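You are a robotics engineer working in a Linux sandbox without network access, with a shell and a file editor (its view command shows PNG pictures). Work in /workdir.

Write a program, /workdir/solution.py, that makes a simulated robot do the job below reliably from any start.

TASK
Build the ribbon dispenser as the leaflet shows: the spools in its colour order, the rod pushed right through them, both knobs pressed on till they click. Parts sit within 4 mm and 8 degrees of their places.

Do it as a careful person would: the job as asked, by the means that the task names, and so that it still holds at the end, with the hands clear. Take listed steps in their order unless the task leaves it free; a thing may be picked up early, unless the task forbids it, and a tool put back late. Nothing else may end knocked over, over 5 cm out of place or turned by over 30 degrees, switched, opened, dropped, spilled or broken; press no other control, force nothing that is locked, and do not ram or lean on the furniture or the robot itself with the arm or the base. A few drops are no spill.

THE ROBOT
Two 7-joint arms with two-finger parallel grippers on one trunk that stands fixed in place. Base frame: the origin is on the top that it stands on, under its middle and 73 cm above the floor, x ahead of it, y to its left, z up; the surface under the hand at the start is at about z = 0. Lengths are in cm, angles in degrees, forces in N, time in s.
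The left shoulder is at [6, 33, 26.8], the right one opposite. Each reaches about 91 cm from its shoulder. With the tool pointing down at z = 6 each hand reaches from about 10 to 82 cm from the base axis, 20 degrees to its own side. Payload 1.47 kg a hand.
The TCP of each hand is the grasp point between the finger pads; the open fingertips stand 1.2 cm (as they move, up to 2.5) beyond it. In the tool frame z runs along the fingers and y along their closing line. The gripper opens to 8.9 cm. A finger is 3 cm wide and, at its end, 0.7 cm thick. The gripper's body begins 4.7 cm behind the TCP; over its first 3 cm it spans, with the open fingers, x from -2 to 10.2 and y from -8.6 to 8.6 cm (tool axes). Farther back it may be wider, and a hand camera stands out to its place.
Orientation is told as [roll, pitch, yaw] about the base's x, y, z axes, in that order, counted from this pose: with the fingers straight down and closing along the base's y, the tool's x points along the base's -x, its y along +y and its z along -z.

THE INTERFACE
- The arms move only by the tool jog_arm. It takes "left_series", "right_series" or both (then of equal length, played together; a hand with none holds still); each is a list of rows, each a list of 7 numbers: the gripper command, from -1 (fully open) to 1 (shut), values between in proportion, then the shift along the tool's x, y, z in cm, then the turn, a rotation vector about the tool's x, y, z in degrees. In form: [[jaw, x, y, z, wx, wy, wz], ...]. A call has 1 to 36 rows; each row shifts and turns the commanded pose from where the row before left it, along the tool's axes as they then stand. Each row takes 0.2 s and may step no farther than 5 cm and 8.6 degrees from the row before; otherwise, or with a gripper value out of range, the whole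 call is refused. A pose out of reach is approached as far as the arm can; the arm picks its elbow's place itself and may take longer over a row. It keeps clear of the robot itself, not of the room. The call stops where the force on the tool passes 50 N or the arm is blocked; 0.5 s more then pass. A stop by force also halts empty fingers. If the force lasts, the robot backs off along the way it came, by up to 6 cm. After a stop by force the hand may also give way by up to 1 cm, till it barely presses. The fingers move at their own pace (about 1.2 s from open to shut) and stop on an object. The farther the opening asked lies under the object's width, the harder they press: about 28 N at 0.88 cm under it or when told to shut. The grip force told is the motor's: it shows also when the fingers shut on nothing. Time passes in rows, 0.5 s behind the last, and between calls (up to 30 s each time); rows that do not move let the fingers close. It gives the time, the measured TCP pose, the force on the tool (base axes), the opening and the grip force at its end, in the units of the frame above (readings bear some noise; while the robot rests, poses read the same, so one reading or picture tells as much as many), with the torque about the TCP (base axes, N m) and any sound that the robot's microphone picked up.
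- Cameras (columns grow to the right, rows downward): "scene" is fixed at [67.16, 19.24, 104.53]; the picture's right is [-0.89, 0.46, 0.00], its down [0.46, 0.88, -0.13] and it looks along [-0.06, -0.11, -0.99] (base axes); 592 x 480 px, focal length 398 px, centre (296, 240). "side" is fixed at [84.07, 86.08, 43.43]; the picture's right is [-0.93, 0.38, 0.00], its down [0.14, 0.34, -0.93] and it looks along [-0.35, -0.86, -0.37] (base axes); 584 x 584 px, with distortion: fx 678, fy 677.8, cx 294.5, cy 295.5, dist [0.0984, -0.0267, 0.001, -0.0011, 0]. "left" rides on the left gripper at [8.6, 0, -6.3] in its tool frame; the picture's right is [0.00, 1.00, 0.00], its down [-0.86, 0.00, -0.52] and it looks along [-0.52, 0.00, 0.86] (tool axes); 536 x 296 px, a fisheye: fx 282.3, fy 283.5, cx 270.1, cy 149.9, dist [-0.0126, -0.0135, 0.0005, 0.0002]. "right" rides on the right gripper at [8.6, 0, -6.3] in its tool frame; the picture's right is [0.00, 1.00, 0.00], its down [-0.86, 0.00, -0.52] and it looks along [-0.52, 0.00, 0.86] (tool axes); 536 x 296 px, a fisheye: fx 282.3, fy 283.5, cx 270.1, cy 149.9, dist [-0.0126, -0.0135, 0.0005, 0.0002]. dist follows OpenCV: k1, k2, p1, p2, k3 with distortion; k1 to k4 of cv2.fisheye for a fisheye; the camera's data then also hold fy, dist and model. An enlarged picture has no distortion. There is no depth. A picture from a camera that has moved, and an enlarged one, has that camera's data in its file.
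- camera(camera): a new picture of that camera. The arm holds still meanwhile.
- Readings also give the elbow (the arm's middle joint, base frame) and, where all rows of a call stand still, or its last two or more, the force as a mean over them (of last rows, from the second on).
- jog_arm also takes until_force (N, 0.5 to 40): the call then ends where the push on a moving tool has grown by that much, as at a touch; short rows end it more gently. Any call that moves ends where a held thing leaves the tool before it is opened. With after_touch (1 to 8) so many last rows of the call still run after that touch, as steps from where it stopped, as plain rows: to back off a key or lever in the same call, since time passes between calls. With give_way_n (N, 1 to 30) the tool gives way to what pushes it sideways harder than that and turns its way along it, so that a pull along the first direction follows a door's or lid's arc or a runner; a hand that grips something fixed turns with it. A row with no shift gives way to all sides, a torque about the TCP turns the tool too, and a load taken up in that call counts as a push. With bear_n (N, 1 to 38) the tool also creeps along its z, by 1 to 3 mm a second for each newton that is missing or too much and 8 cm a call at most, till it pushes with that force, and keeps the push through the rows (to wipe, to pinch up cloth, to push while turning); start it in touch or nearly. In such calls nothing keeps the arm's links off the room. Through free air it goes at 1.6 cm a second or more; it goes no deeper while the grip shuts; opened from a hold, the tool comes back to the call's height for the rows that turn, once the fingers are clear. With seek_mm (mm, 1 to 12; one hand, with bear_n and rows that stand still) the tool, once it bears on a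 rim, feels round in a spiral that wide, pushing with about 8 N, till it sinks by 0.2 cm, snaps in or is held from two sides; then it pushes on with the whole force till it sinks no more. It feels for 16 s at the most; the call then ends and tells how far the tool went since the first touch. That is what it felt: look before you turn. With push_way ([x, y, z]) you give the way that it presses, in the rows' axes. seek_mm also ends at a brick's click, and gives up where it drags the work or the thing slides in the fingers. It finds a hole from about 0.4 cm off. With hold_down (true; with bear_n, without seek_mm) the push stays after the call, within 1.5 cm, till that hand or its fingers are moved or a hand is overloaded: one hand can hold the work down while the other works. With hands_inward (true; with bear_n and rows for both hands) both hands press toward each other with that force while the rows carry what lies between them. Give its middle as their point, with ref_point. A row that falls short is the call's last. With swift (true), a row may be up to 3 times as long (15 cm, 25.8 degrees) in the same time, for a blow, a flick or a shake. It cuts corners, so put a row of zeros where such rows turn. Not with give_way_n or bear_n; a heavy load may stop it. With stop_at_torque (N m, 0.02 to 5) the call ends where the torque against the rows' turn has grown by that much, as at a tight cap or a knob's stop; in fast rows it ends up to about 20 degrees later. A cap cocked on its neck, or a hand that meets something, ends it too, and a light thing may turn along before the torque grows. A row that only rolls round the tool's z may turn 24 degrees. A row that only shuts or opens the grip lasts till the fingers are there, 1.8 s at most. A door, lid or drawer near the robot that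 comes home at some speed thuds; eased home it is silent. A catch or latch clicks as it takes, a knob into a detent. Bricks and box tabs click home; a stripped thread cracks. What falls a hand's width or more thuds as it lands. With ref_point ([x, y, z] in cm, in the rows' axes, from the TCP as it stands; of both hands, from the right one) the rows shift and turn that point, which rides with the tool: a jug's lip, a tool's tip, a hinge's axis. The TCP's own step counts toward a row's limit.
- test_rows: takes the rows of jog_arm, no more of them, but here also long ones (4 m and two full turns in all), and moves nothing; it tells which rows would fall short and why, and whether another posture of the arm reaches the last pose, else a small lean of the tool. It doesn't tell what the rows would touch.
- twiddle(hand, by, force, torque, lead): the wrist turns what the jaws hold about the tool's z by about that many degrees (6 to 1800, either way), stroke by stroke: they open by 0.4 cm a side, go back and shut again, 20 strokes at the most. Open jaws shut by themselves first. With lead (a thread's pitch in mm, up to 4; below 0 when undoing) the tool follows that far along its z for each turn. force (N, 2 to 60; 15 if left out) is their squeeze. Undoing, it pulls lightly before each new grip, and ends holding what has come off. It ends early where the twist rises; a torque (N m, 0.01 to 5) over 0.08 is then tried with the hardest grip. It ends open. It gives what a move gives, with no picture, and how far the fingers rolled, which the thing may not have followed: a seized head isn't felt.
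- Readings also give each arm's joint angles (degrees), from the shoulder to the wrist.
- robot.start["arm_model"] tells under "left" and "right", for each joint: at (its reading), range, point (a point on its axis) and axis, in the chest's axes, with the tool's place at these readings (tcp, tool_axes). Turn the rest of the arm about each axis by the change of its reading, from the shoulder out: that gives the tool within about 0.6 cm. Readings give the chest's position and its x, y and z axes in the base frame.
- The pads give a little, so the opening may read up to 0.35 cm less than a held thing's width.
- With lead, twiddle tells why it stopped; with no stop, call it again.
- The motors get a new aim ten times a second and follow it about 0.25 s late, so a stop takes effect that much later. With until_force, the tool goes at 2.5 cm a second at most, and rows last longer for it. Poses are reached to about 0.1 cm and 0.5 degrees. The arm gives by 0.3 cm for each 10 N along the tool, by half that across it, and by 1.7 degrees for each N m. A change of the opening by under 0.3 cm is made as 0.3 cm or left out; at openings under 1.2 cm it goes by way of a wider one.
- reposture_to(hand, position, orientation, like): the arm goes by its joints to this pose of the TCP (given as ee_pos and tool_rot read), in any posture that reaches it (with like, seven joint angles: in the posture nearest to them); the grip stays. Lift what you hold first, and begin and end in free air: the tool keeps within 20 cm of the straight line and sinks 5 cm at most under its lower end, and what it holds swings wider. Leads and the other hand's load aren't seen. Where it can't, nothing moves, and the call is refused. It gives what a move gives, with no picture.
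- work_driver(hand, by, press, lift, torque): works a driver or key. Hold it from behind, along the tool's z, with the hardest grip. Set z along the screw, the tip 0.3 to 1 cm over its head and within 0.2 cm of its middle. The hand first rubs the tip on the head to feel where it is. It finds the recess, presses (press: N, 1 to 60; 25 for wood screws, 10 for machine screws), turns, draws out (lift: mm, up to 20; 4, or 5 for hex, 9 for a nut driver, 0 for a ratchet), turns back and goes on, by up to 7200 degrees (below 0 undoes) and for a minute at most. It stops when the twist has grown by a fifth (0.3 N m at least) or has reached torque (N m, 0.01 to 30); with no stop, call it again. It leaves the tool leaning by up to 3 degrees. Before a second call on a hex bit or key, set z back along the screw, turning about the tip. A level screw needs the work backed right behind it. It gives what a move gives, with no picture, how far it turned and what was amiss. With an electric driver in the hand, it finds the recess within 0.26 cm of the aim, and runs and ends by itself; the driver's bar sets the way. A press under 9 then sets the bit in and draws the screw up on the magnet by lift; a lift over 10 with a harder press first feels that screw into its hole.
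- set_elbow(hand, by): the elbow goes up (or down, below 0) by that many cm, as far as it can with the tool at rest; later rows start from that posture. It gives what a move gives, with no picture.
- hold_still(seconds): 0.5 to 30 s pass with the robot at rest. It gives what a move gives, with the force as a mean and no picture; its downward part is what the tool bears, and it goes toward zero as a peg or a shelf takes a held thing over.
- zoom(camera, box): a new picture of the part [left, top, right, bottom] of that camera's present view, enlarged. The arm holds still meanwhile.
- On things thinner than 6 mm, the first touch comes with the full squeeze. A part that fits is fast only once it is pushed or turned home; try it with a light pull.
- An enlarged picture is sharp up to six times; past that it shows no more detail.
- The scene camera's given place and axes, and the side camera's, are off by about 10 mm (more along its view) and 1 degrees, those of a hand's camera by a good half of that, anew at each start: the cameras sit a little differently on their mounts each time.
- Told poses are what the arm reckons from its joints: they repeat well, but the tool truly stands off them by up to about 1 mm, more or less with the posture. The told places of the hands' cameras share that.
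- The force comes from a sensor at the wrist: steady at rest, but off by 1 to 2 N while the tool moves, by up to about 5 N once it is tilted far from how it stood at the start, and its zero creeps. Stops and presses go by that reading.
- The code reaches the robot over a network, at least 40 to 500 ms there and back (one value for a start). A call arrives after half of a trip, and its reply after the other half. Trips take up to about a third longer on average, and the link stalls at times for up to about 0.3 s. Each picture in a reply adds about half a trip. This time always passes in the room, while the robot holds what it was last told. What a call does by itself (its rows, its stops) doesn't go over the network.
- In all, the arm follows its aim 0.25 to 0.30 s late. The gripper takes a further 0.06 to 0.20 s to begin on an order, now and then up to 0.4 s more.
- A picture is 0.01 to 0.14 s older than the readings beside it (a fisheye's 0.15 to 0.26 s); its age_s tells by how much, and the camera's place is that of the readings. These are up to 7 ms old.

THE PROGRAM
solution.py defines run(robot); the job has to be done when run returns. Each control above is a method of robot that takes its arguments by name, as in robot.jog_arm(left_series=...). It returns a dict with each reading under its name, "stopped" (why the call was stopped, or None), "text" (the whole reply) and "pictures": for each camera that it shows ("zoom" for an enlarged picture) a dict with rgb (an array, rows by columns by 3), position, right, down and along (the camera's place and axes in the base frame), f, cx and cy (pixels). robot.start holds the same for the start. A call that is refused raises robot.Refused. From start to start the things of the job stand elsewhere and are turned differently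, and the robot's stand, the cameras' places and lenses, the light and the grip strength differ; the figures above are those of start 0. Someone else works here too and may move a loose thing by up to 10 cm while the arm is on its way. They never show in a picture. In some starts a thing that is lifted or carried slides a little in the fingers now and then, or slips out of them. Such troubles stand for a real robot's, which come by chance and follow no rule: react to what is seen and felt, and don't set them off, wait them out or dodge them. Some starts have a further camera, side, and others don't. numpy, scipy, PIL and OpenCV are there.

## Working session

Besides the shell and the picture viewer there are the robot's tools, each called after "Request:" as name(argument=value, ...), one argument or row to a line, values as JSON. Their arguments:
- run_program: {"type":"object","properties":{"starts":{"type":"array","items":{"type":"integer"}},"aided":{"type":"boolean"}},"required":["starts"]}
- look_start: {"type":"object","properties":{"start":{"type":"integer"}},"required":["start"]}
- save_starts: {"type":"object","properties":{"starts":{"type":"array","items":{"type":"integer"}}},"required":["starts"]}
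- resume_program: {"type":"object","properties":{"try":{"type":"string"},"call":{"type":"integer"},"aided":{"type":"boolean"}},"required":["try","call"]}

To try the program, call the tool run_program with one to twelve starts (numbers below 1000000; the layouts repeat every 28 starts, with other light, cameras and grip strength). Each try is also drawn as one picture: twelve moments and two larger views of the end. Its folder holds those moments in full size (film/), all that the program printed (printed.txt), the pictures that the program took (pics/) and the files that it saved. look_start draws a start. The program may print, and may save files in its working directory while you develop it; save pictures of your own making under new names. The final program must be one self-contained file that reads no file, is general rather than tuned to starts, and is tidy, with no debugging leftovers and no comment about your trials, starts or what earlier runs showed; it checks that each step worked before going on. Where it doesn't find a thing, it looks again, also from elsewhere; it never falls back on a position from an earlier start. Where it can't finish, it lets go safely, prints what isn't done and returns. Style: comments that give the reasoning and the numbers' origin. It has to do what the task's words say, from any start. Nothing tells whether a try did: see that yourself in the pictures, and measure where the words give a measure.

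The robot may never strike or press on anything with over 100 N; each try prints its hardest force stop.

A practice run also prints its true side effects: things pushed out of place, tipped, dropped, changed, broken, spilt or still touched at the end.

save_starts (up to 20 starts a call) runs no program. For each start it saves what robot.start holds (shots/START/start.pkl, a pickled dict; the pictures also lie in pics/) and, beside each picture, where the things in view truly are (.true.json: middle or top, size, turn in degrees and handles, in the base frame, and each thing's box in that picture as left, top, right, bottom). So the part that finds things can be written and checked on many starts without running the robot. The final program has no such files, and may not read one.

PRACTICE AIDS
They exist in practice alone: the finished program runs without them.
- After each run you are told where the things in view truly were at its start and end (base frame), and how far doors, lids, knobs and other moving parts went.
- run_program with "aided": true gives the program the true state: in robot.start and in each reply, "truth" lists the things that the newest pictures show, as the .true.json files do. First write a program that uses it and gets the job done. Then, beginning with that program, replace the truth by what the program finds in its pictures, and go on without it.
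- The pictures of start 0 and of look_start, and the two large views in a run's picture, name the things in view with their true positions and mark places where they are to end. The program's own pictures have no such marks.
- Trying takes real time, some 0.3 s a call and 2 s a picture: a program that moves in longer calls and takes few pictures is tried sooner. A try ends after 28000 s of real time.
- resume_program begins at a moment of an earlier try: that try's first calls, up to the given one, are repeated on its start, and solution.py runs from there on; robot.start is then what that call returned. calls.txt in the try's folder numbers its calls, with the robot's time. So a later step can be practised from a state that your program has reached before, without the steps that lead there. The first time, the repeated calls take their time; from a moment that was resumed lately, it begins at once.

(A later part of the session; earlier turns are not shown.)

Request:
run_program(
  starts=[11217,11227,11202,11203,11210,11205,11209,11215,11226,11200],
)

```text
start 11217: the program ran to its end; ended at 1318 s after 731 calls; force stops 0; side effects: none; picture: runs/058_start11217/film.png
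truly, at the start (base frame, cm): dispenser end plate middle [75.0, -41.0, 4.7], turned 135.0 degrees; dispenser end plate middle [70.8, -36.7, 4.7], turned 135.0 degrees; red ribbon spool middle [79.2, -26.5, 4.0], turned 135.0 degrees; orange ribbon spool middle [44.0, 8.7, 4.0], turned 135.0 degrees; yellow ribbon spool middle [85.2, -32.5, 4.0], turned 135.0 degrees; green ribbon spool middle [50.0, 2.7, 4.0], turned 135.0 degrees; teal ribbon spool middle [76.3, -23.5, 4.0], turned 135.0 degrees; blue ribbon spool middle [38.1, 14.6, 4.0], turned 135.0 degrees; purple ribbon spool middle [88.2, -35.4, 4.0], turned 135.0 degrees; pink ribbon spool middle [41.0, 11.7, 4.0], turned 135.0 degrees; white ribbon spool middle [82.2, -29.5, 4.0], turned 135.0 degrees; black ribbon spool middle [47.0, 5.7, 4.0], turned 135.0 degrees; dispenser rod middle [60.8, -12.8, 3.1], turned 135.0 degrees; ribbon guide bar middle [65.1, -8.5, 1.6], turned 135.0 degrees; push-on knob middle [41.0, -1.4, 2.0], turned 135.0 degrees; push-on knob middle [36.1, 3.5, 2.0], turned 135.0 degrees
truly, at the end (base frame, cm): dispenser end plate middle [60.6, -30.9, 4.9], turned 135.0 degrees; dispenser end plate middle [42.6, -12.7, 4.9], turned 135.0 degrees; red ribbon spool middle [59.1, -29.4, 4.8], turned 136.0 degrees; orange ribbon spool middle [57.4, -27.8, 4.8], turned 134.0 degrees; yellow ribbon spool middle [55.8, -26.0, 4.8], turned 134.0 degrees; green ribbon spool middle [54.1, -24.4, 4.8], turned 134.0 degrees; teal ribbon spool middle [52.3, -22.8, 4.8], turned 134.0 degrees; blue ribbon spool middle [50.8, -20.9, 4.8], turned 134.0 degrees; purple ribbon spool middle [49.2, -19.2, 4.8], turned 134.0 degrees; pink ribbon spool middle [47.4, -17.7, 4.8], turned 134.0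 degrees; white ribbon spool middle [45.8, -16.0, 4.8], turned 135.0 degrees; black ribbon spool middle [44.1, -14.4, 4.8], turned 134.0 degrees; dispenser rod middle [51.3, -21.6, 4.6], turned 134.0 degrees; ribbon guide bar middle [55.3, -18.1, 4.1], turned 135.0 degrees; push-on knob middle [62.7, -25.6, 5.5], turned 105.0 degrees; push-on knob middle [47.9, -10.7, 5.5], turned 134.0 degrees
guide bar: the guide bar isn't where it should be
The dispenser is built.

start 11227: the program ran to its end; ended at 1042 s after 622 calls; force stops 0; side effects: none; picture: runs/058_start11227/film.png
truly, at the start (base frame, cm): dispenser end plate middle [44.0, -42.0, 4.7], turned 90.0 degrees; dispenser end plate middle [44.0, -36.0, 4.7], turned 90.0 degrees; red ribbon spool middle [57.2, -34.8, 4.0], turned 90.0 degrees; orange ribbon spool middle [57.3, 15.0, 4.0], turned 90.0 degrees; yellow ribbon spool middle [57.2, -43.2, 4.0], turned 90.0 degrees; green ribbon spool middle [57.3, 6.6, 4.0], turned 90.0 degrees; teal ribbon spool middle [57.2, -30.6, 4.0], turned 90.0 degrees; blue ribbon spool middle [57.3, 23.4, 4.0], turned 90.0 degrees; purple ribbon spool middle [57.2, -47.4, 4.0], turned 90.0 degrees; pink ribbon spool middle [57.3, 19.2, 4.0], turned 90.0 degrees; white ribbon spool middle [57.2, -39.0, 4.0], turned 90.0 degrees; black ribbon spool middle [57.3, 10.8, 4.0], turned 90.0 degrees; dispenser rod middle [53.9, -12.1, 3.1], turned 90.0 degrees; ribbon guide bar middle [60.0, -12.0, 1.6], turned 90.0 degrees; push-on knob middle [48.0, 10.0, 2.0], turned 90.0 degrees; push-on knob middle [48.0, 17.0, 2.0], turned 90.0 degrees
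truly, at the end (base frame, cm): dispenser end plate middle [41.1, 0.8, 4.9], turned 90.0 degrees; dispenser end plate middle [41.1, -24.8, 4.9], turned 90.0 degrees; red ribbon spool middle [40.9, -22.6, 4.8], turned 90.0 degrees; orange ribbon spool middle [40.9, -20.1, 4.8], turned 90.0 degrees; yellow ribbon spool middle [41.2, -17.8, 4.8], turned 90.0 degrees; green ribbon spool middle [41.2, -15.4, 4.8], turned 90.0 degrees; teal ribbon spool middle [41.0, -13.2, 4.8], turned 90.0 degrees; blue ribbon spool middle [40.9, -10.7, 4.8], turned 89.0 degrees; purple ribbon spool middle [41.0, -8.4, 4.8], turned 90.0 degrees; pink ribbon spool middle [40.9, -6.0, 4.8], turned 90.0 degrees; white ribbon spool middle [41.2, -3.8, 4.8], turned 90.0 degrees; black ribbon spool middle [41.0, -1.4, 4.8], turned 90.0 degrees; dispenser rod middle [41.0, -11.6, 4.6], turned 90.0 degrees; ribbon guide bar middle [46.3, -12.0, 4.1], turned 90.0 degrees; push-on knob middle [46.3, -22.5, 5.5], turned 60.0 degrees; push-on knob middle [46.3, -1.5, 5.5], turned 74.0 degrees
The dispenser is built.

start 11202: the program ran to its end; ended at 1084 s after 633 calls; force stops 0; side effects: none; picture: runs/058_start11202/film.png
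truly, at the start (base frame, cm): dispenser end plate middle [44.0, -32.0, 4.7], turned 90.0 degrees; dispenser end plate middle [44.0, -26.0, 4.7], turned 90.0 degrees; red ribbon spool middle [57.2, -24.8, 4.0], turned 90.0 degrees; orange ribbon spool middle [57.3, 25.0, 4.0], turned 90.0 degrees; yellow ribbon spool middle [57.2, -33.2, 4.0], turned 90.0 degrees; green ribbon spool middle [57.3, 16.6, 4.0], turned 90.0 degrees; teal ribbon spool middle [57.2, -20.6, 4.0], turned 90.0 degrees; blue ribbon spool middle [57.3, 33.4, 4.0], turned 90.0 degrees; purple ribbon spool middle [57.2, -37.4, 4.0], turned 90.0 degrees; pink ribbon spool middle [57.3, 29.2, 4.0], turned 90.0 degrees; white ribbon spool middle [57.2, -29.0, 4.0], turned 90.0 degrees; black ribbon spool middle [57.3, 20.8, 4.0], turned 90.0 degrees; dispenser rod middle [53.9, -2.1, 3.1], turned 90.0 degrees; ribbon guide bar middle [60.0, -2.0, 1.6], turned 90.0 degrees; push-on knob middle [48.0, 20.0, 2.0], turned 90.0 degrees; push-on knob middle [48.0, 27.0, 2.0], turned 90.0 degrees
truly, at the end (base frame, cm): dispenser end plate middle [41.0, -14.9, 4.9], turned 90.0 degrees; dispenser end plate middle [41.1, 10.7, 4.9], turned 90.0 degrees; red ribbon spool middle [41.1, -12.7, 4.8], turned 90.0 degrees; orange ribbon spool middle [40.9, -10.3, 4.8], turned 90.0 degrees; yellow ribbon spool middle [41.1, -7.9, 4.8], turned 90.0 degrees; green ribbon spool middle [40.9, -5.6, 4.8], turned 90.0 degrees; teal ribbon spool middle [41.2, -3.2, 4.8], turned 90.0 degrees; blue ribbon spool middle [41.1, -0.9, 4.8], turned 90.0 degrees; purple ribbon spool middle [41.1, 1.5, 4.8], turned 90.0 degrees; pink ribbon spool middle [40.8, 3.9, 4.8], turned 90.0 degrees; white ribbon spool middle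 [40.9, 6.2, 4.8], turned 90.0 degrees; black ribbon spool middle [41.3, 8.5, 4.8], turned 90.0 degrees; dispenser rod middle [41.0, -1.7, 4.6], turned 90.0 degrees; ribbon guide bar middle [46.2, -2.0, 4.1], turned 90.0 degrees; push-on knob middle [46.2, -12.6, 5.5], turned 62.0 degrees; push-on knob middle [46.3, 8.4, 5.5], turned 61.0 degrees
The dispenser is built.

start 11203: the program ran to its end; ended at 1528 s after 826 calls; force stops 0; side effects: none; picture: runs/058_start11203/film.png
truly, at the start (base frame, cm): dispenser end plate middle [75.0, -41.0, 4.7], turned 135.0 degrees; dispenser end plate middle [70.7, -36.7, 4.7], turned 135.0 degrees; red ribbon spool middle [79.2, -26.5, 4.0], turned 135.0 degrees; orange ribbon spool middle [44.0, 8.7, 4.0], turned 135.0 degrees; yellow ribbon spool middle [85.2, -32.5, 4.0], turned 135.0 degrees; green ribbon spool middle [50.0, 2.7, 4.0], turned 135.0 degrees; teal ribbon spool middle [76.3, -23.5, 4.0], turned 135.0 degrees; blue ribbon spool middle [38.1, 14.6, 4.0], turned 135.0 degrees; purple ribbon spool middle [88.2, -35.4, 4.0], turned 135.0 degrees; pink ribbon spool middle [41.0, 11.7, 4.0], turned 135.0 degrees; white ribbon spool middle [82.2, -29.5, 4.0], turned 135.0 degrees; black ribbon spool middle [47.0, 5.7, 4.0], turned 135.0 degrees; dispenser rod middle [60.8, -12.8, 3.1], turned 135.0 degrees; ribbon guide bar middle [65.1, -8.5, 1.6], turned 135.0 degrees; push-on knob middle [41.0, -1.4, 2.0], turned 135.0 degrees; push-on knob middle [36.1, 3.5, 2.0], turned 135.0 degrees
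truly, at the end (base frame, cm): dispenser end plate middle [60.7, -30.9, 4.9], turned 135.0 degrees; dispenser end plate middle [42.6, -12.9, 4.9], turned 135.0 degrees; red ribbon spool middle [59.3, -29.3, 4.8], turned 135.0 degrees; orange ribbon spool middle [57.5, -27.7, 4.8], turned 135.0 degrees; yellow ribbon spool middle [55.8, -26.2, 4.8], turned 135.0 degrees; green ribbon spool middle [54.0, -24.4, 4.8], turned 136.0 degrees; teal ribbon spool middle [52.6, -22.7, 4.8], turned 135.0 degrees; blue ribbon spool middle [50.8, -21.0, 4.8], turned 135.0 degrees; purple ribbon spool middle [49.1, -19.4, 4.8], turned 135.0 degrees; pink ribbon spool middle [47.3, -17.8, 4.8], turned 135.0 degrees; white ribbon spool middle [45.8, -16.1, 4.8], turned 135.0 degrees; black ribbon spool middle [44.1, -14.5, 4.8], turned 135.0 degrees; dispenser rod middle [51.4, -21.6, 4.6], turned 135.0 degrees; ribbon guide bar middle [55.3, -18.1, 4.1], turned 135.0 degrees; push-on knob middle [47.9, -10.8, 5.5], turned 120.0 degrees; push-on knob middle [62.8, -25.6, 5.5], turned 91.0 degrees
The dispenser is built.

start 11210: the program ran to its end; ended at 981 s after 552 calls; force stops 0; side effects: none; picture: runs/058_start11210/film.png
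truly, at the start (base frame, cm): dispenser end plate middle [75.0, -41.0, 4.7], turned 135.0 degrees; dispenser end plate middle [70.7, -36.7, 4.7], turned 135.0 degrees; red ribbon spool middle [79.2, -26.5, 4.0], turned 135.0 degrees; orange ribbon spool middle [44.0, 8.7, 4.0], turned 135.0 degrees; yellow ribbon spool middle [85.2, -32.5, 4.0], turned 135.0 degrees; green ribbon spool middle [50.0, 2.7, 4.0], turned 135.0 degrees; teal ribbon spool middle [76.3, -23.5, 4.0], turned 135.0 degrees; blue ribbon spool middle [38.1, 14.6, 4.0], turned 135.0 degrees; purple ribbon spool middle [88.2, -35.4, 4.0], turned 135.0 degrees; pink ribbon spool middle [41.0, 11.7, 4.0], turned 135.0 degrees; white ribbon spool middle [82.2, -29.5, 4.0], turned 135.0 degrees; black ribbon spool middle [47.0, 5.7, 4.0], turned 135.0 degrees; dispenser rod middle [60.8, -12.8, 3.1], turned 135.0 degrees; ribbon guide bar middle [65.1, -8.5, 1.6], turned 135.0 degrees; push-on knob middle [41.0, -1.4, 2.0], turned 135.0 degrees; push-on knob middle [36.1, 3.5, 2.0], turned 135.0 degrees
truly, at the end (base frame, cm): dispenser end plate middle [60.8, -30.8, 4.9], turned 135.0 degrees; dispenser end plate middle [42.7, -12.8, 4.9], turned 135.0 degrees; red ribbon spool middle [59.1, -29.4, 4.8], turned 135.0 degrees; orange ribbon spool middle [57.5, -27.8, 4.8], turned 135.0 degrees; yellow ribbon spool middle [55.8, -26.0, 4.8], turned 135.0 degrees; green ribbon spool middle [54.2, -24.3, 4.8], turned 135.0 degrees; teal ribbon spool middle [52.7, -22.6, 4.8], turned 135.0 degrees; blue ribbon spool middle [50.8, -21.0, 4.8], turned 135.0 degrees; purple ribbon spool middle [49.1, -19.4, 4.8], turned 135.0 degrees; pink ribbon spool middle [47.3, -17.8, 4.8], turned 135.0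 degrees; white ribbon spool middle [45.8, -16.1, 4.8], turned 135.0 degrees; black ribbon spool middle [44.1, -14.4, 4.8], turned 135.0 degrees; dispenser rod middle [51.4, -21.6, 4.6], turned 135.0 degrees; ribbon guide bar middle [55.4, -18.1, 4.1], turned 135.0 degrees; push-on knob middle [48.0, -10.7, 5.5], turned 120.0 degrees; push-on knob middle [62.8, -25.6, 5.5], turned 90.0 degrees
The dispenser is built.

start 11205: the program ran to its end; ended at 1019 s after 564 calls; force stops 0; side effects: none; picture: runs/058_start11205/film.png
truly, at the start (base frame, cm): dispenser end plate middle [44.0, -22.0, 4.7], turned 90.0 degrees; dispenser end plate middle [44.0, -16.0, 4.7], turned 90.0 degrees; red ribbon spool middle [57.3, -14.8, 4.0], turned 90.0 degrees; orange ribbon spool middle [57.3, 35.0, 4.0], turned 90.0 degrees; yellow ribbon spool middle [57.3, -23.2, 4.0], turned 90.0 degrees; green ribbon spool middle [57.3, 26.6, 4.0], turned 90.0 degrees; teal ribbon spool middle [57.3, -10.6, 4.0], turned 90.0 degrees; blue ribbon spool middle [57.3, 43.4, 4.0], turned 90.0 degrees; purple ribbon spool middle [57.3, -27.4, 4.0], turned 90.0 degrees; pink ribbon spool middle [57.3, 39.2, 4.0], turned 90.0 degrees; white ribbon spool middle [57.3, -19.0, 4.0], turned 90.0 degrees; black ribbon spool middle [57.3, 30.8, 4.0], turned 90.0 degrees; dispenser rod middle [53.9, 8.0, 3.1], turned 90.0 degrees; ribbon guide bar middle [60.0, 8.0, 1.6], turned 90.0 degrees; push-on knob middle [48.0, 30.0, 2.0], turned 90.0 degrees; push-on knob middle [48.0, 37.0, 2.0], turned 90.0 degrees
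truly, at the end (base frame, cm): dispenser end plate middle [41.0, -4.9, 4.9], turned 90.0 degrees; dispenser end plate middle [41.2, 20.7, 4.9], turned 90.0 degrees; red ribbon spool middle [41.1, -2.8, 4.8], turned 90.0 degrees; orange ribbon spool middle [41.2, -0.3, 4.8], turned 90.0 degrees; yellow ribbon spool middle [41.2, 2.0, 4.8], turned 90.0 degrees; green ribbon spool middle [41.0, 4.4, 4.8], turned 90.0 degrees; teal ribbon spool middle [41.0, 6.7, 4.8], turned 90.0 degrees; blue ribbon spool middle [41.2, 9.1, 4.8], turned 90.0 degrees; purple ribbon spool middle [41.2, 11.4, 4.8], turned 90.0 degrees; pink ribbon spool middle [41.2, 13.9, 4.8], turned 90.0 degrees; white ribbon spool middle [41.0, 16.2, 4.8], turned 90.0 degrees; black ribbon spool middle [41.3, 18.5, 4.8], turned 90.0 degrees; dispenser rod middle [41.1, 8.3, 4.6], turned 90.0 degrees; ribbon guide bar middle [46.3, 7.9, 4.1], turned 90.0 degrees; push-on knob middle [46.2, -2.6, 5.5], turned 60.0 degrees; push-on knob middle [46.3, 18.4, 5.5], turned 60.0 degrees
The dispenser is built.

start 11209: the program ran to its end; ended at 1243 s after 738 calls; force stops 0; side effects: none; picture: runs/058_start11209/film.png
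truly, at the start (base frame, cm): dispenser end plate middle [44.0, -32.0, 4.7], turned 90.0 degrees; dispenser end plate middle [44.0, -26.0, 4.7], turned 90.0 degrees; red ribbon spool middle [57.2, -24.8, 4.0], turned 90.0 degrees; orange ribbon spool middle [57.3, 25.0, 4.0], turned 90.0 degrees; yellow ribbon spool middle [57.2, -33.2, 4.0], turned 90.0 degrees; green ribbon spool middle [57.3, 16.6, 4.0], turned 90.0 degrees; teal ribbon spool middle [57.2, -20.6, 4.0], turned 90.0 degrees; blue ribbon spool middle [57.3, 33.4, 4.0], turned 90.0 degrees; purple ribbon spool middle [57.2, -37.4, 4.0], turned 90.0 degrees; pink ribbon spool middle [57.3, 29.2, 4.0], turned 90.0 degrees; white ribbon spool middle [57.2, -29.0, 4.0], turned 90.0 degrees; black ribbon spool middle [57.3, 20.8, 4.0], turned 90.0 degrees; dispenser rod middle [53.9, -2.1, 3.1], turned 90.0 degrees; ribbon guide bar middle [60.0, -2.0, 1.6], turned 90.0 degrees; push-on knob middle [48.0, 20.0, 2.0], turned 90.0 degrees; push-on knob middle [48.0, 27.0, 2.0], turned 90.0 degrees
truly, at the end (base frame, cm): dispenser end plate middle [41.0, -14.8, 4.9], turned 90.0 degrees; dispenser end plate middle [41.1, 10.8, 4.9], turned 90.0 degrees; red ribbon spool middle [40.8, -12.6, 4.8], turned 90.0 degrees; orange ribbon spool middle [41.1, -10.3, 4.8], turned 90.0 degrees; yellow ribbon spool middle [41.0, -7.9, 4.8], turned 90.0 degrees; green ribbon spool middle [41.0, -5.6, 4.8], turned 90.0 degrees; teal ribbon spool middle [41.0, -3.2, 4.8], turned 90.0 degrees; blue ribbon spool middle [40.9, -0.9, 4.8], turned 90.0 degrees; purple ribbon spool middle [40.9, 1.5, 4.8], turned 90.0 degrees; pink ribbon spool middle [41.1, 4.0, 4.8], turned 90.0 degrees; white ribbon spool middle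 [41.1, 6.2, 4.8], turned 90.0 degrees; black ribbon spool middle [40.9, 8.6, 4.8], turned 90.0 degrees; dispenser rod middle [41.1, -1.6, 4.6], turned 90.0 degrees; ribbon guide bar middle [46.3, -2.0, 4.1], turned 90.0 degrees; push-on knob middle [46.2, -12.5, 5.5], turned 60.0 degrees; push-on knob middle [46.3, 8.5, 5.5], turned 60.0 degrees
The dispenser is built.

start 11215: the program ran to its end; ended at 1163 s after 682 calls; force stops 0; side effects: none; picture: runs/058_start11215/film.png
truly, at the start (base frame, cm): dispenser end plate middle [44.0, -42.0, 4.7], turned 90.0 degrees; dispenser end plate middle [44.0, -36.0, 4.7], turned 90.0 degrees; red ribbon spool middle [57.2, -34.8, 4.0], turned 90.0 degrees; orange ribbon spool middle [57.3, 15.0, 4.0], turned 90.0 degrees; yellow ribbon spool middle [57.2, -43.2, 4.0], turned 90.0 degrees; green ribbon spool middle [57.3, 6.6, 4.0], turned 90.0 degrees; teal ribbon spool middle [57.2, -30.6, 4.0], turned 90.0 degrees; blue ribbon spool middle [57.3, 23.4, 4.0], turned 90.0 degrees; purple ribbon spool middle [57.2, -47.4, 4.0], turned 90.0 degrees; pink ribbon spool middle [57.3, 19.2, 4.0], turned 90.0 degrees; white ribbon spool middle [57.2, -39.0, 4.0], turned 90.0 degrees; black ribbon spool middle [57.3, 10.8, 4.0], turned 90.0 degrees; dispenser rod middle [53.9, -12.1, 3.1], turned 90.0 degrees; ribbon guide bar middle [60.0, -12.0, 1.6], turned 90.0 degrees; push-on knob middle [48.0, 10.0, 2.0], turned 90.0 degrees; push-on knob middle [48.0, 17.0, 2.0], turned 90.0 degrees
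truly, at the end (base frame, cm): dispenser end plate middle [41.0, -24.8, 4.9], turned 90.0 degrees; dispenser end plate middle [41.1, 0.8, 4.9], turned 90.0 degrees; red ribbon spool middle [40.9, -22.6, 4.8], turned 90.0 degrees; orange ribbon spool middle [41.0, -20.3, 4.8], turned 90.0 degrees; yellow ribbon spool middle [40.8, -18.0, 4.8], turned 90.0 degrees; green ribbon spool middle [41.0, -15.6, 4.8], turned 90.0 degrees; teal ribbon spool middle [40.9, -13.1, 4.8], turned 90.0 degrees; blue ribbon spool middle [41.1, -10.8, 4.8], turned 90.0 degrees; purple ribbon spool middle [41.1, -8.4, 4.8], turned 90.0 degrees; pink ribbon spool middle [41.0, -6.1, 4.8], turned 90.0 degrees; white ribbon spool middle [41.0, -3.8, 4.8], turned 90.0 degrees; black ribbon spool middle [41.2, -1.4, 4.8], turned 90.0 degrees; dispenser rod middle [41.0, -11.6, 4.6], turned 89.0 degrees; ribbon guide bar middle [46.3, -12.1, 4.1], turned 90.0 degrees; push-on knob middle [46.2, -22.5, 5.5], turned 60.0 degrees; push-on knob middle [46.3, -1.5, 5.5], turned 75.0 degrees
The dispenser is built.

start 11226: the program ran to its end; ended at 985 s after 582 calls; force stops 0; side effects: none; picture: runs/058_start11226/film.png
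truly, at the start (base frame, cm): dispenser end plate middle [75.0, -41.0, 4.7], turned 135.0 degrees; dispenser end plate middle [70.7, -36.7, 4.7], turned 135.0 degrees; red ribbon spool middle [79.2, -26.5, 4.0], turned 135.0 degrees; orange ribbon spool middle [44.0, 8.7, 4.0], turned 135.0 degrees; yellow ribbon spool middle [85.2, -32.5, 4.0], turned 135.0 degrees; green ribbon spool middle [50.0, 2.7, 4.0], turned 135.0 degrees; teal ribbon spool middle [76.3, -23.5, 4.0], turned 135.0 degrees; blue ribbon spool middle [38.1, 14.6, 4.0], turned 135.0 degrees; purple ribbon spool middle [88.2, -35.4, 4.0], turned 135.0 degrees; pink ribbon spool middle [41.0, 11.7, 4.0], turned 135.0 degrees; white ribbon spool middle [82.2, -29.5, 4.0], turned 135.0 degrees; black ribbon spool middle [47.0, 5.7, 4.0], turned 135.0 degrees; dispenser rod middle [60.8, -12.8, 3.1], turned 135.0 degrees; ribbon guide bar middle [65.1, -8.5, 1.6], turned 135.0 degrees; push-on knob middle [41.0, -1.4, 2.0], turned 135.0 degrees; push-on knob middle [36.1, 3.5, 2.0], turned 135.0 degrees
truly, at the end (base frame, cm): dispenser end plate middle [60.7, -30.9, 4.9], turned 135.0 degrees; dispenser end plate middle [42.6, -12.9, 4.9], turned 135.0 degrees; red ribbon spool middle [59.1, -29.5, 4.8], turned 135.0 degrees; orange ribbon spool middle [57.5, -27.8, 4.8], turned 135.0 degrees; yellow ribbon spool middle [55.8, -26.2, 4.8], turned 135.0 degrees; green ribbon spool middle [54.2, -24.4, 4.8], turned 135.0 degrees; teal ribbon spool middle [52.5, -22.8, 4.8], turned 135.0 degrees; blue ribbon spool middle [50.8, -21.1, 4.8], turned 135.0 degrees; purple ribbon spool middle [49.1, -19.4, 4.8], turned 135.0 degrees; pink ribbon spool middle [47.4, -17.7, 4.8], turned 135.0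 degrees; white ribbon spool middle [45.6, -16.2, 4.8], turned 135.0 degrees; black ribbon spool middle [44.2, -14.3, 4.8], turned 135.0 degrees; dispenser rod middle [51.4, -21.7, 4.6], turned 135.0 degrees; ribbon guide bar middle [55.3, -18.2, 4.1], turned 135.0 degrees; push-on knob middle [47.9, -10.8, 5.5], turned 120.0 degrees; push-on knob middle [62.8, -25.6, 5.5], turned 90.0 degrees
The dispenser is built.

start 11200: the program ran to its end; ended at 1068 s after 559 calls; force stops 0; side effects: none; picture: runs/058_start11200/film.png
truly, at the start (base frame, cm): dispenser end plate middle [44.0, -22.0, 4.7], turned 90.0 degrees; dispenser end plate middle [44.0, -16.0, 4.7], turned 90.0 degrees; red ribbon spool middle [57.2, -14.8, 4.0], turned 90.0 degrees; orange ribbon spool middle [57.3, 35.0, 4.0], turned 90.0 degrees; yellow ribbon spool middle [57.2, -23.2, 4.0], turned 90.0 degrees; green ribbon spool middle [57.3, 26.6, 4.0], turned 90.0 degrees; teal ribbon spool middle [57.3, -10.6, 4.0], turned 90.0 degrees; blue ribbon spool middle [57.3, 43.4, 4.0], turned 90.0 degrees; purple ribbon spool middle [57.2, -27.4, 4.0], turned 90.0 degrees; pink ribbon spool middle [57.3, 39.2, 4.0], turned 90.0 degrees; white ribbon spool middle [57.2, -19.0, 4.0], turned 90.0 degrees; black ribbon spool middle [57.3, 30.8, 4.0], turned 90.0 degrees; dispenser rod middle [53.9, 7.9, 3.1], turned 90.0 degrees; ribbon guide bar middle [60.0, 8.0, 1.6], turned 90.0 degrees; push-on knob middle [48.0, 30.0, 2.0], turned 90.0 degrees; push-on knob middle [48.0, 37.0, 2.0], turned 90.0 degrees
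truly, at the end (base frame, cm): dispenser end plate middle [41.1, -4.9, 4.9], turned 90.0 degrees; dispenser end plate middle [41.1, 20.7, 4.9], turned 90.0 degrees; red ribbon spool middle [41.0, -2.7, 4.8], turned 90.0 degrees; orange ribbon spool middle [41.0, -0.3, 4.8], turned 90.0 degrees; yellow ribbon spool middle [41.0, 2.0, 4.8], turned 90.0 degrees; green ribbon spool middle [41.0, 4.4, 4.8], turned 90.0 degrees; teal ribbon spool middle [41.1, 6.7, 4.8], turned 90.0 degrees; blue ribbon spool middle [41.2, 9.1, 4.8], turned 90.0 degrees; purple ribbon spool middle [41.0, 11.4, 4.8], turned 90.0 degrees; pink ribbon spool middle [41.3, 13.8, 4.8], turned 90.0 degrees; white ribbon spool middle [41.0, 16.2, 4.8], turned 90.0 degrees; black ribbon spool middle [41.2, 18.6, 4.8], turned 90.0 degrees; dispenser rod middle [41.2, 8.3, 4.6], turned 90.0 degrees; ribbon guide bar middle [46.3, 7.8, 4.1], turned 90.0 degrees; push-on knob middle [46.3, -2.6, 5.5], turned 60.0 degrees; push-on knob middle [46.3, 18.4, 5.5], turned 61.0 degrees
The dispenser is built.
```

```bash
cd /workdir; cmp solution.py final_v3.py && echo same; python3 - <<'E'
import glob
from PIL import Image,ImageDraw
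ds=sorted(glob.glob('/workdir/runs/058_*'))
im=Image.new('RGB',(400*4,324*3))
for k,d in enumerate(ds):
    f=sorted(glob.glob(d+'/film/*.png'))[-1]
    a=Image.open(f).convert('RGB'); a.thumbnail((400,324)); im.paste(a,(k%4*400,k//4*324))
    ImageDraw.Draw(im).text((k%4*400+3,k//4*324+3),d[-5:],fill='yellow')
im.save('/tmp/s1.png')
E
for d in runs/058_*; do echo $d $(grep -c zoom $d/calls.txt) zooms $(ls $d/pics | grep -c 'scene.png') scene; done
```

```text
same
runs/058_start11200 82 zooms 2 scene
runs/058_start11202 84 zooms 2 scene
runs/058_start11203 82 zooms 2 scene
runs/058_start11205 81 zooms 2 scene
runs/058_start11209 82 zooms 2 scene
runs/058_start11210 81 zooms 2 scene
runs/058_start11215 82 zooms 2 scene
runs/058_start11217 151 zooms 9 scene
runs/058_start11226 84 zooms 2 scene
runs/058_start11227 82 zooms 2 scene
```

View /tmp/s1.png

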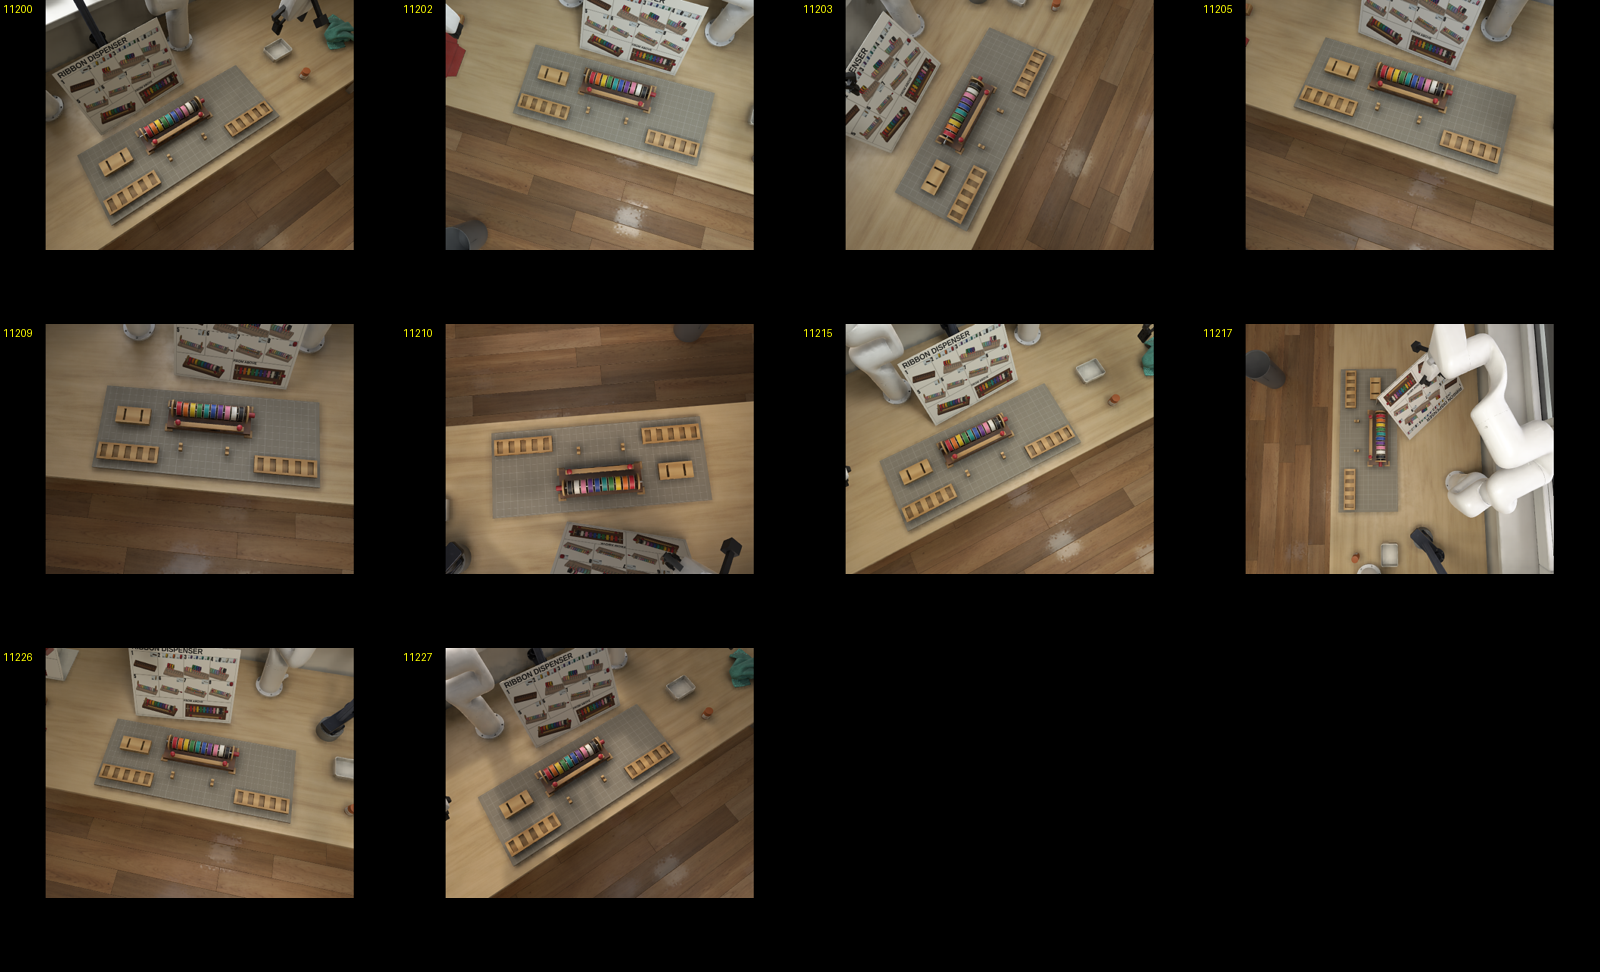

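View /workdir/runs/058_start11217/film.png

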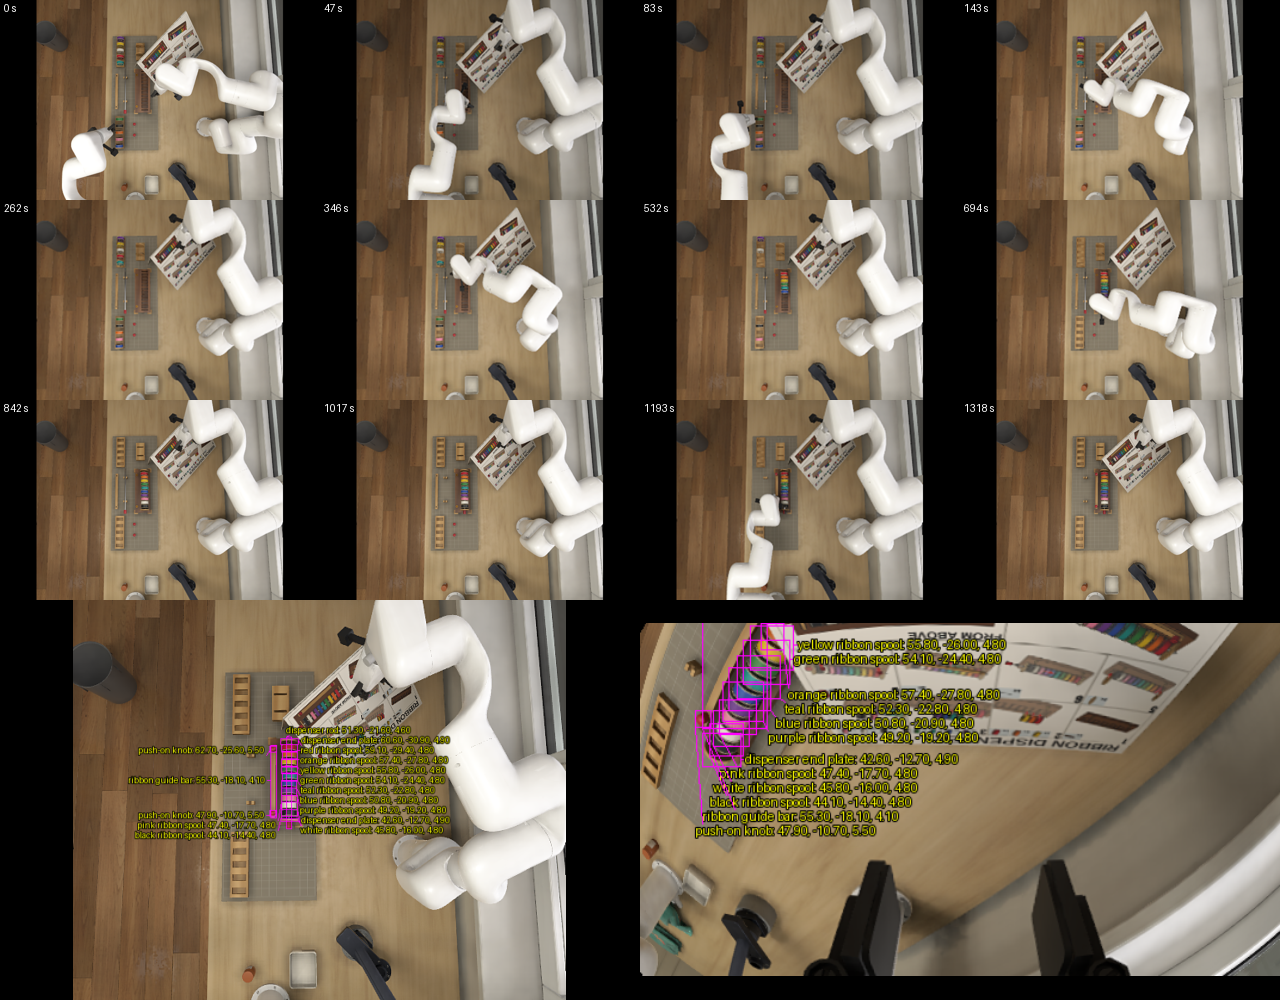

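```bash
cd /workdir && cmp solution.py final_v3.py && echo same; wc -l solution.py; python3 chk.py; ls runs | tail -5
```

```text
same
2277 solution.py
undefined set()
058_start11210
058_start11215
058_start11217
058_start11226
058_start11227
```

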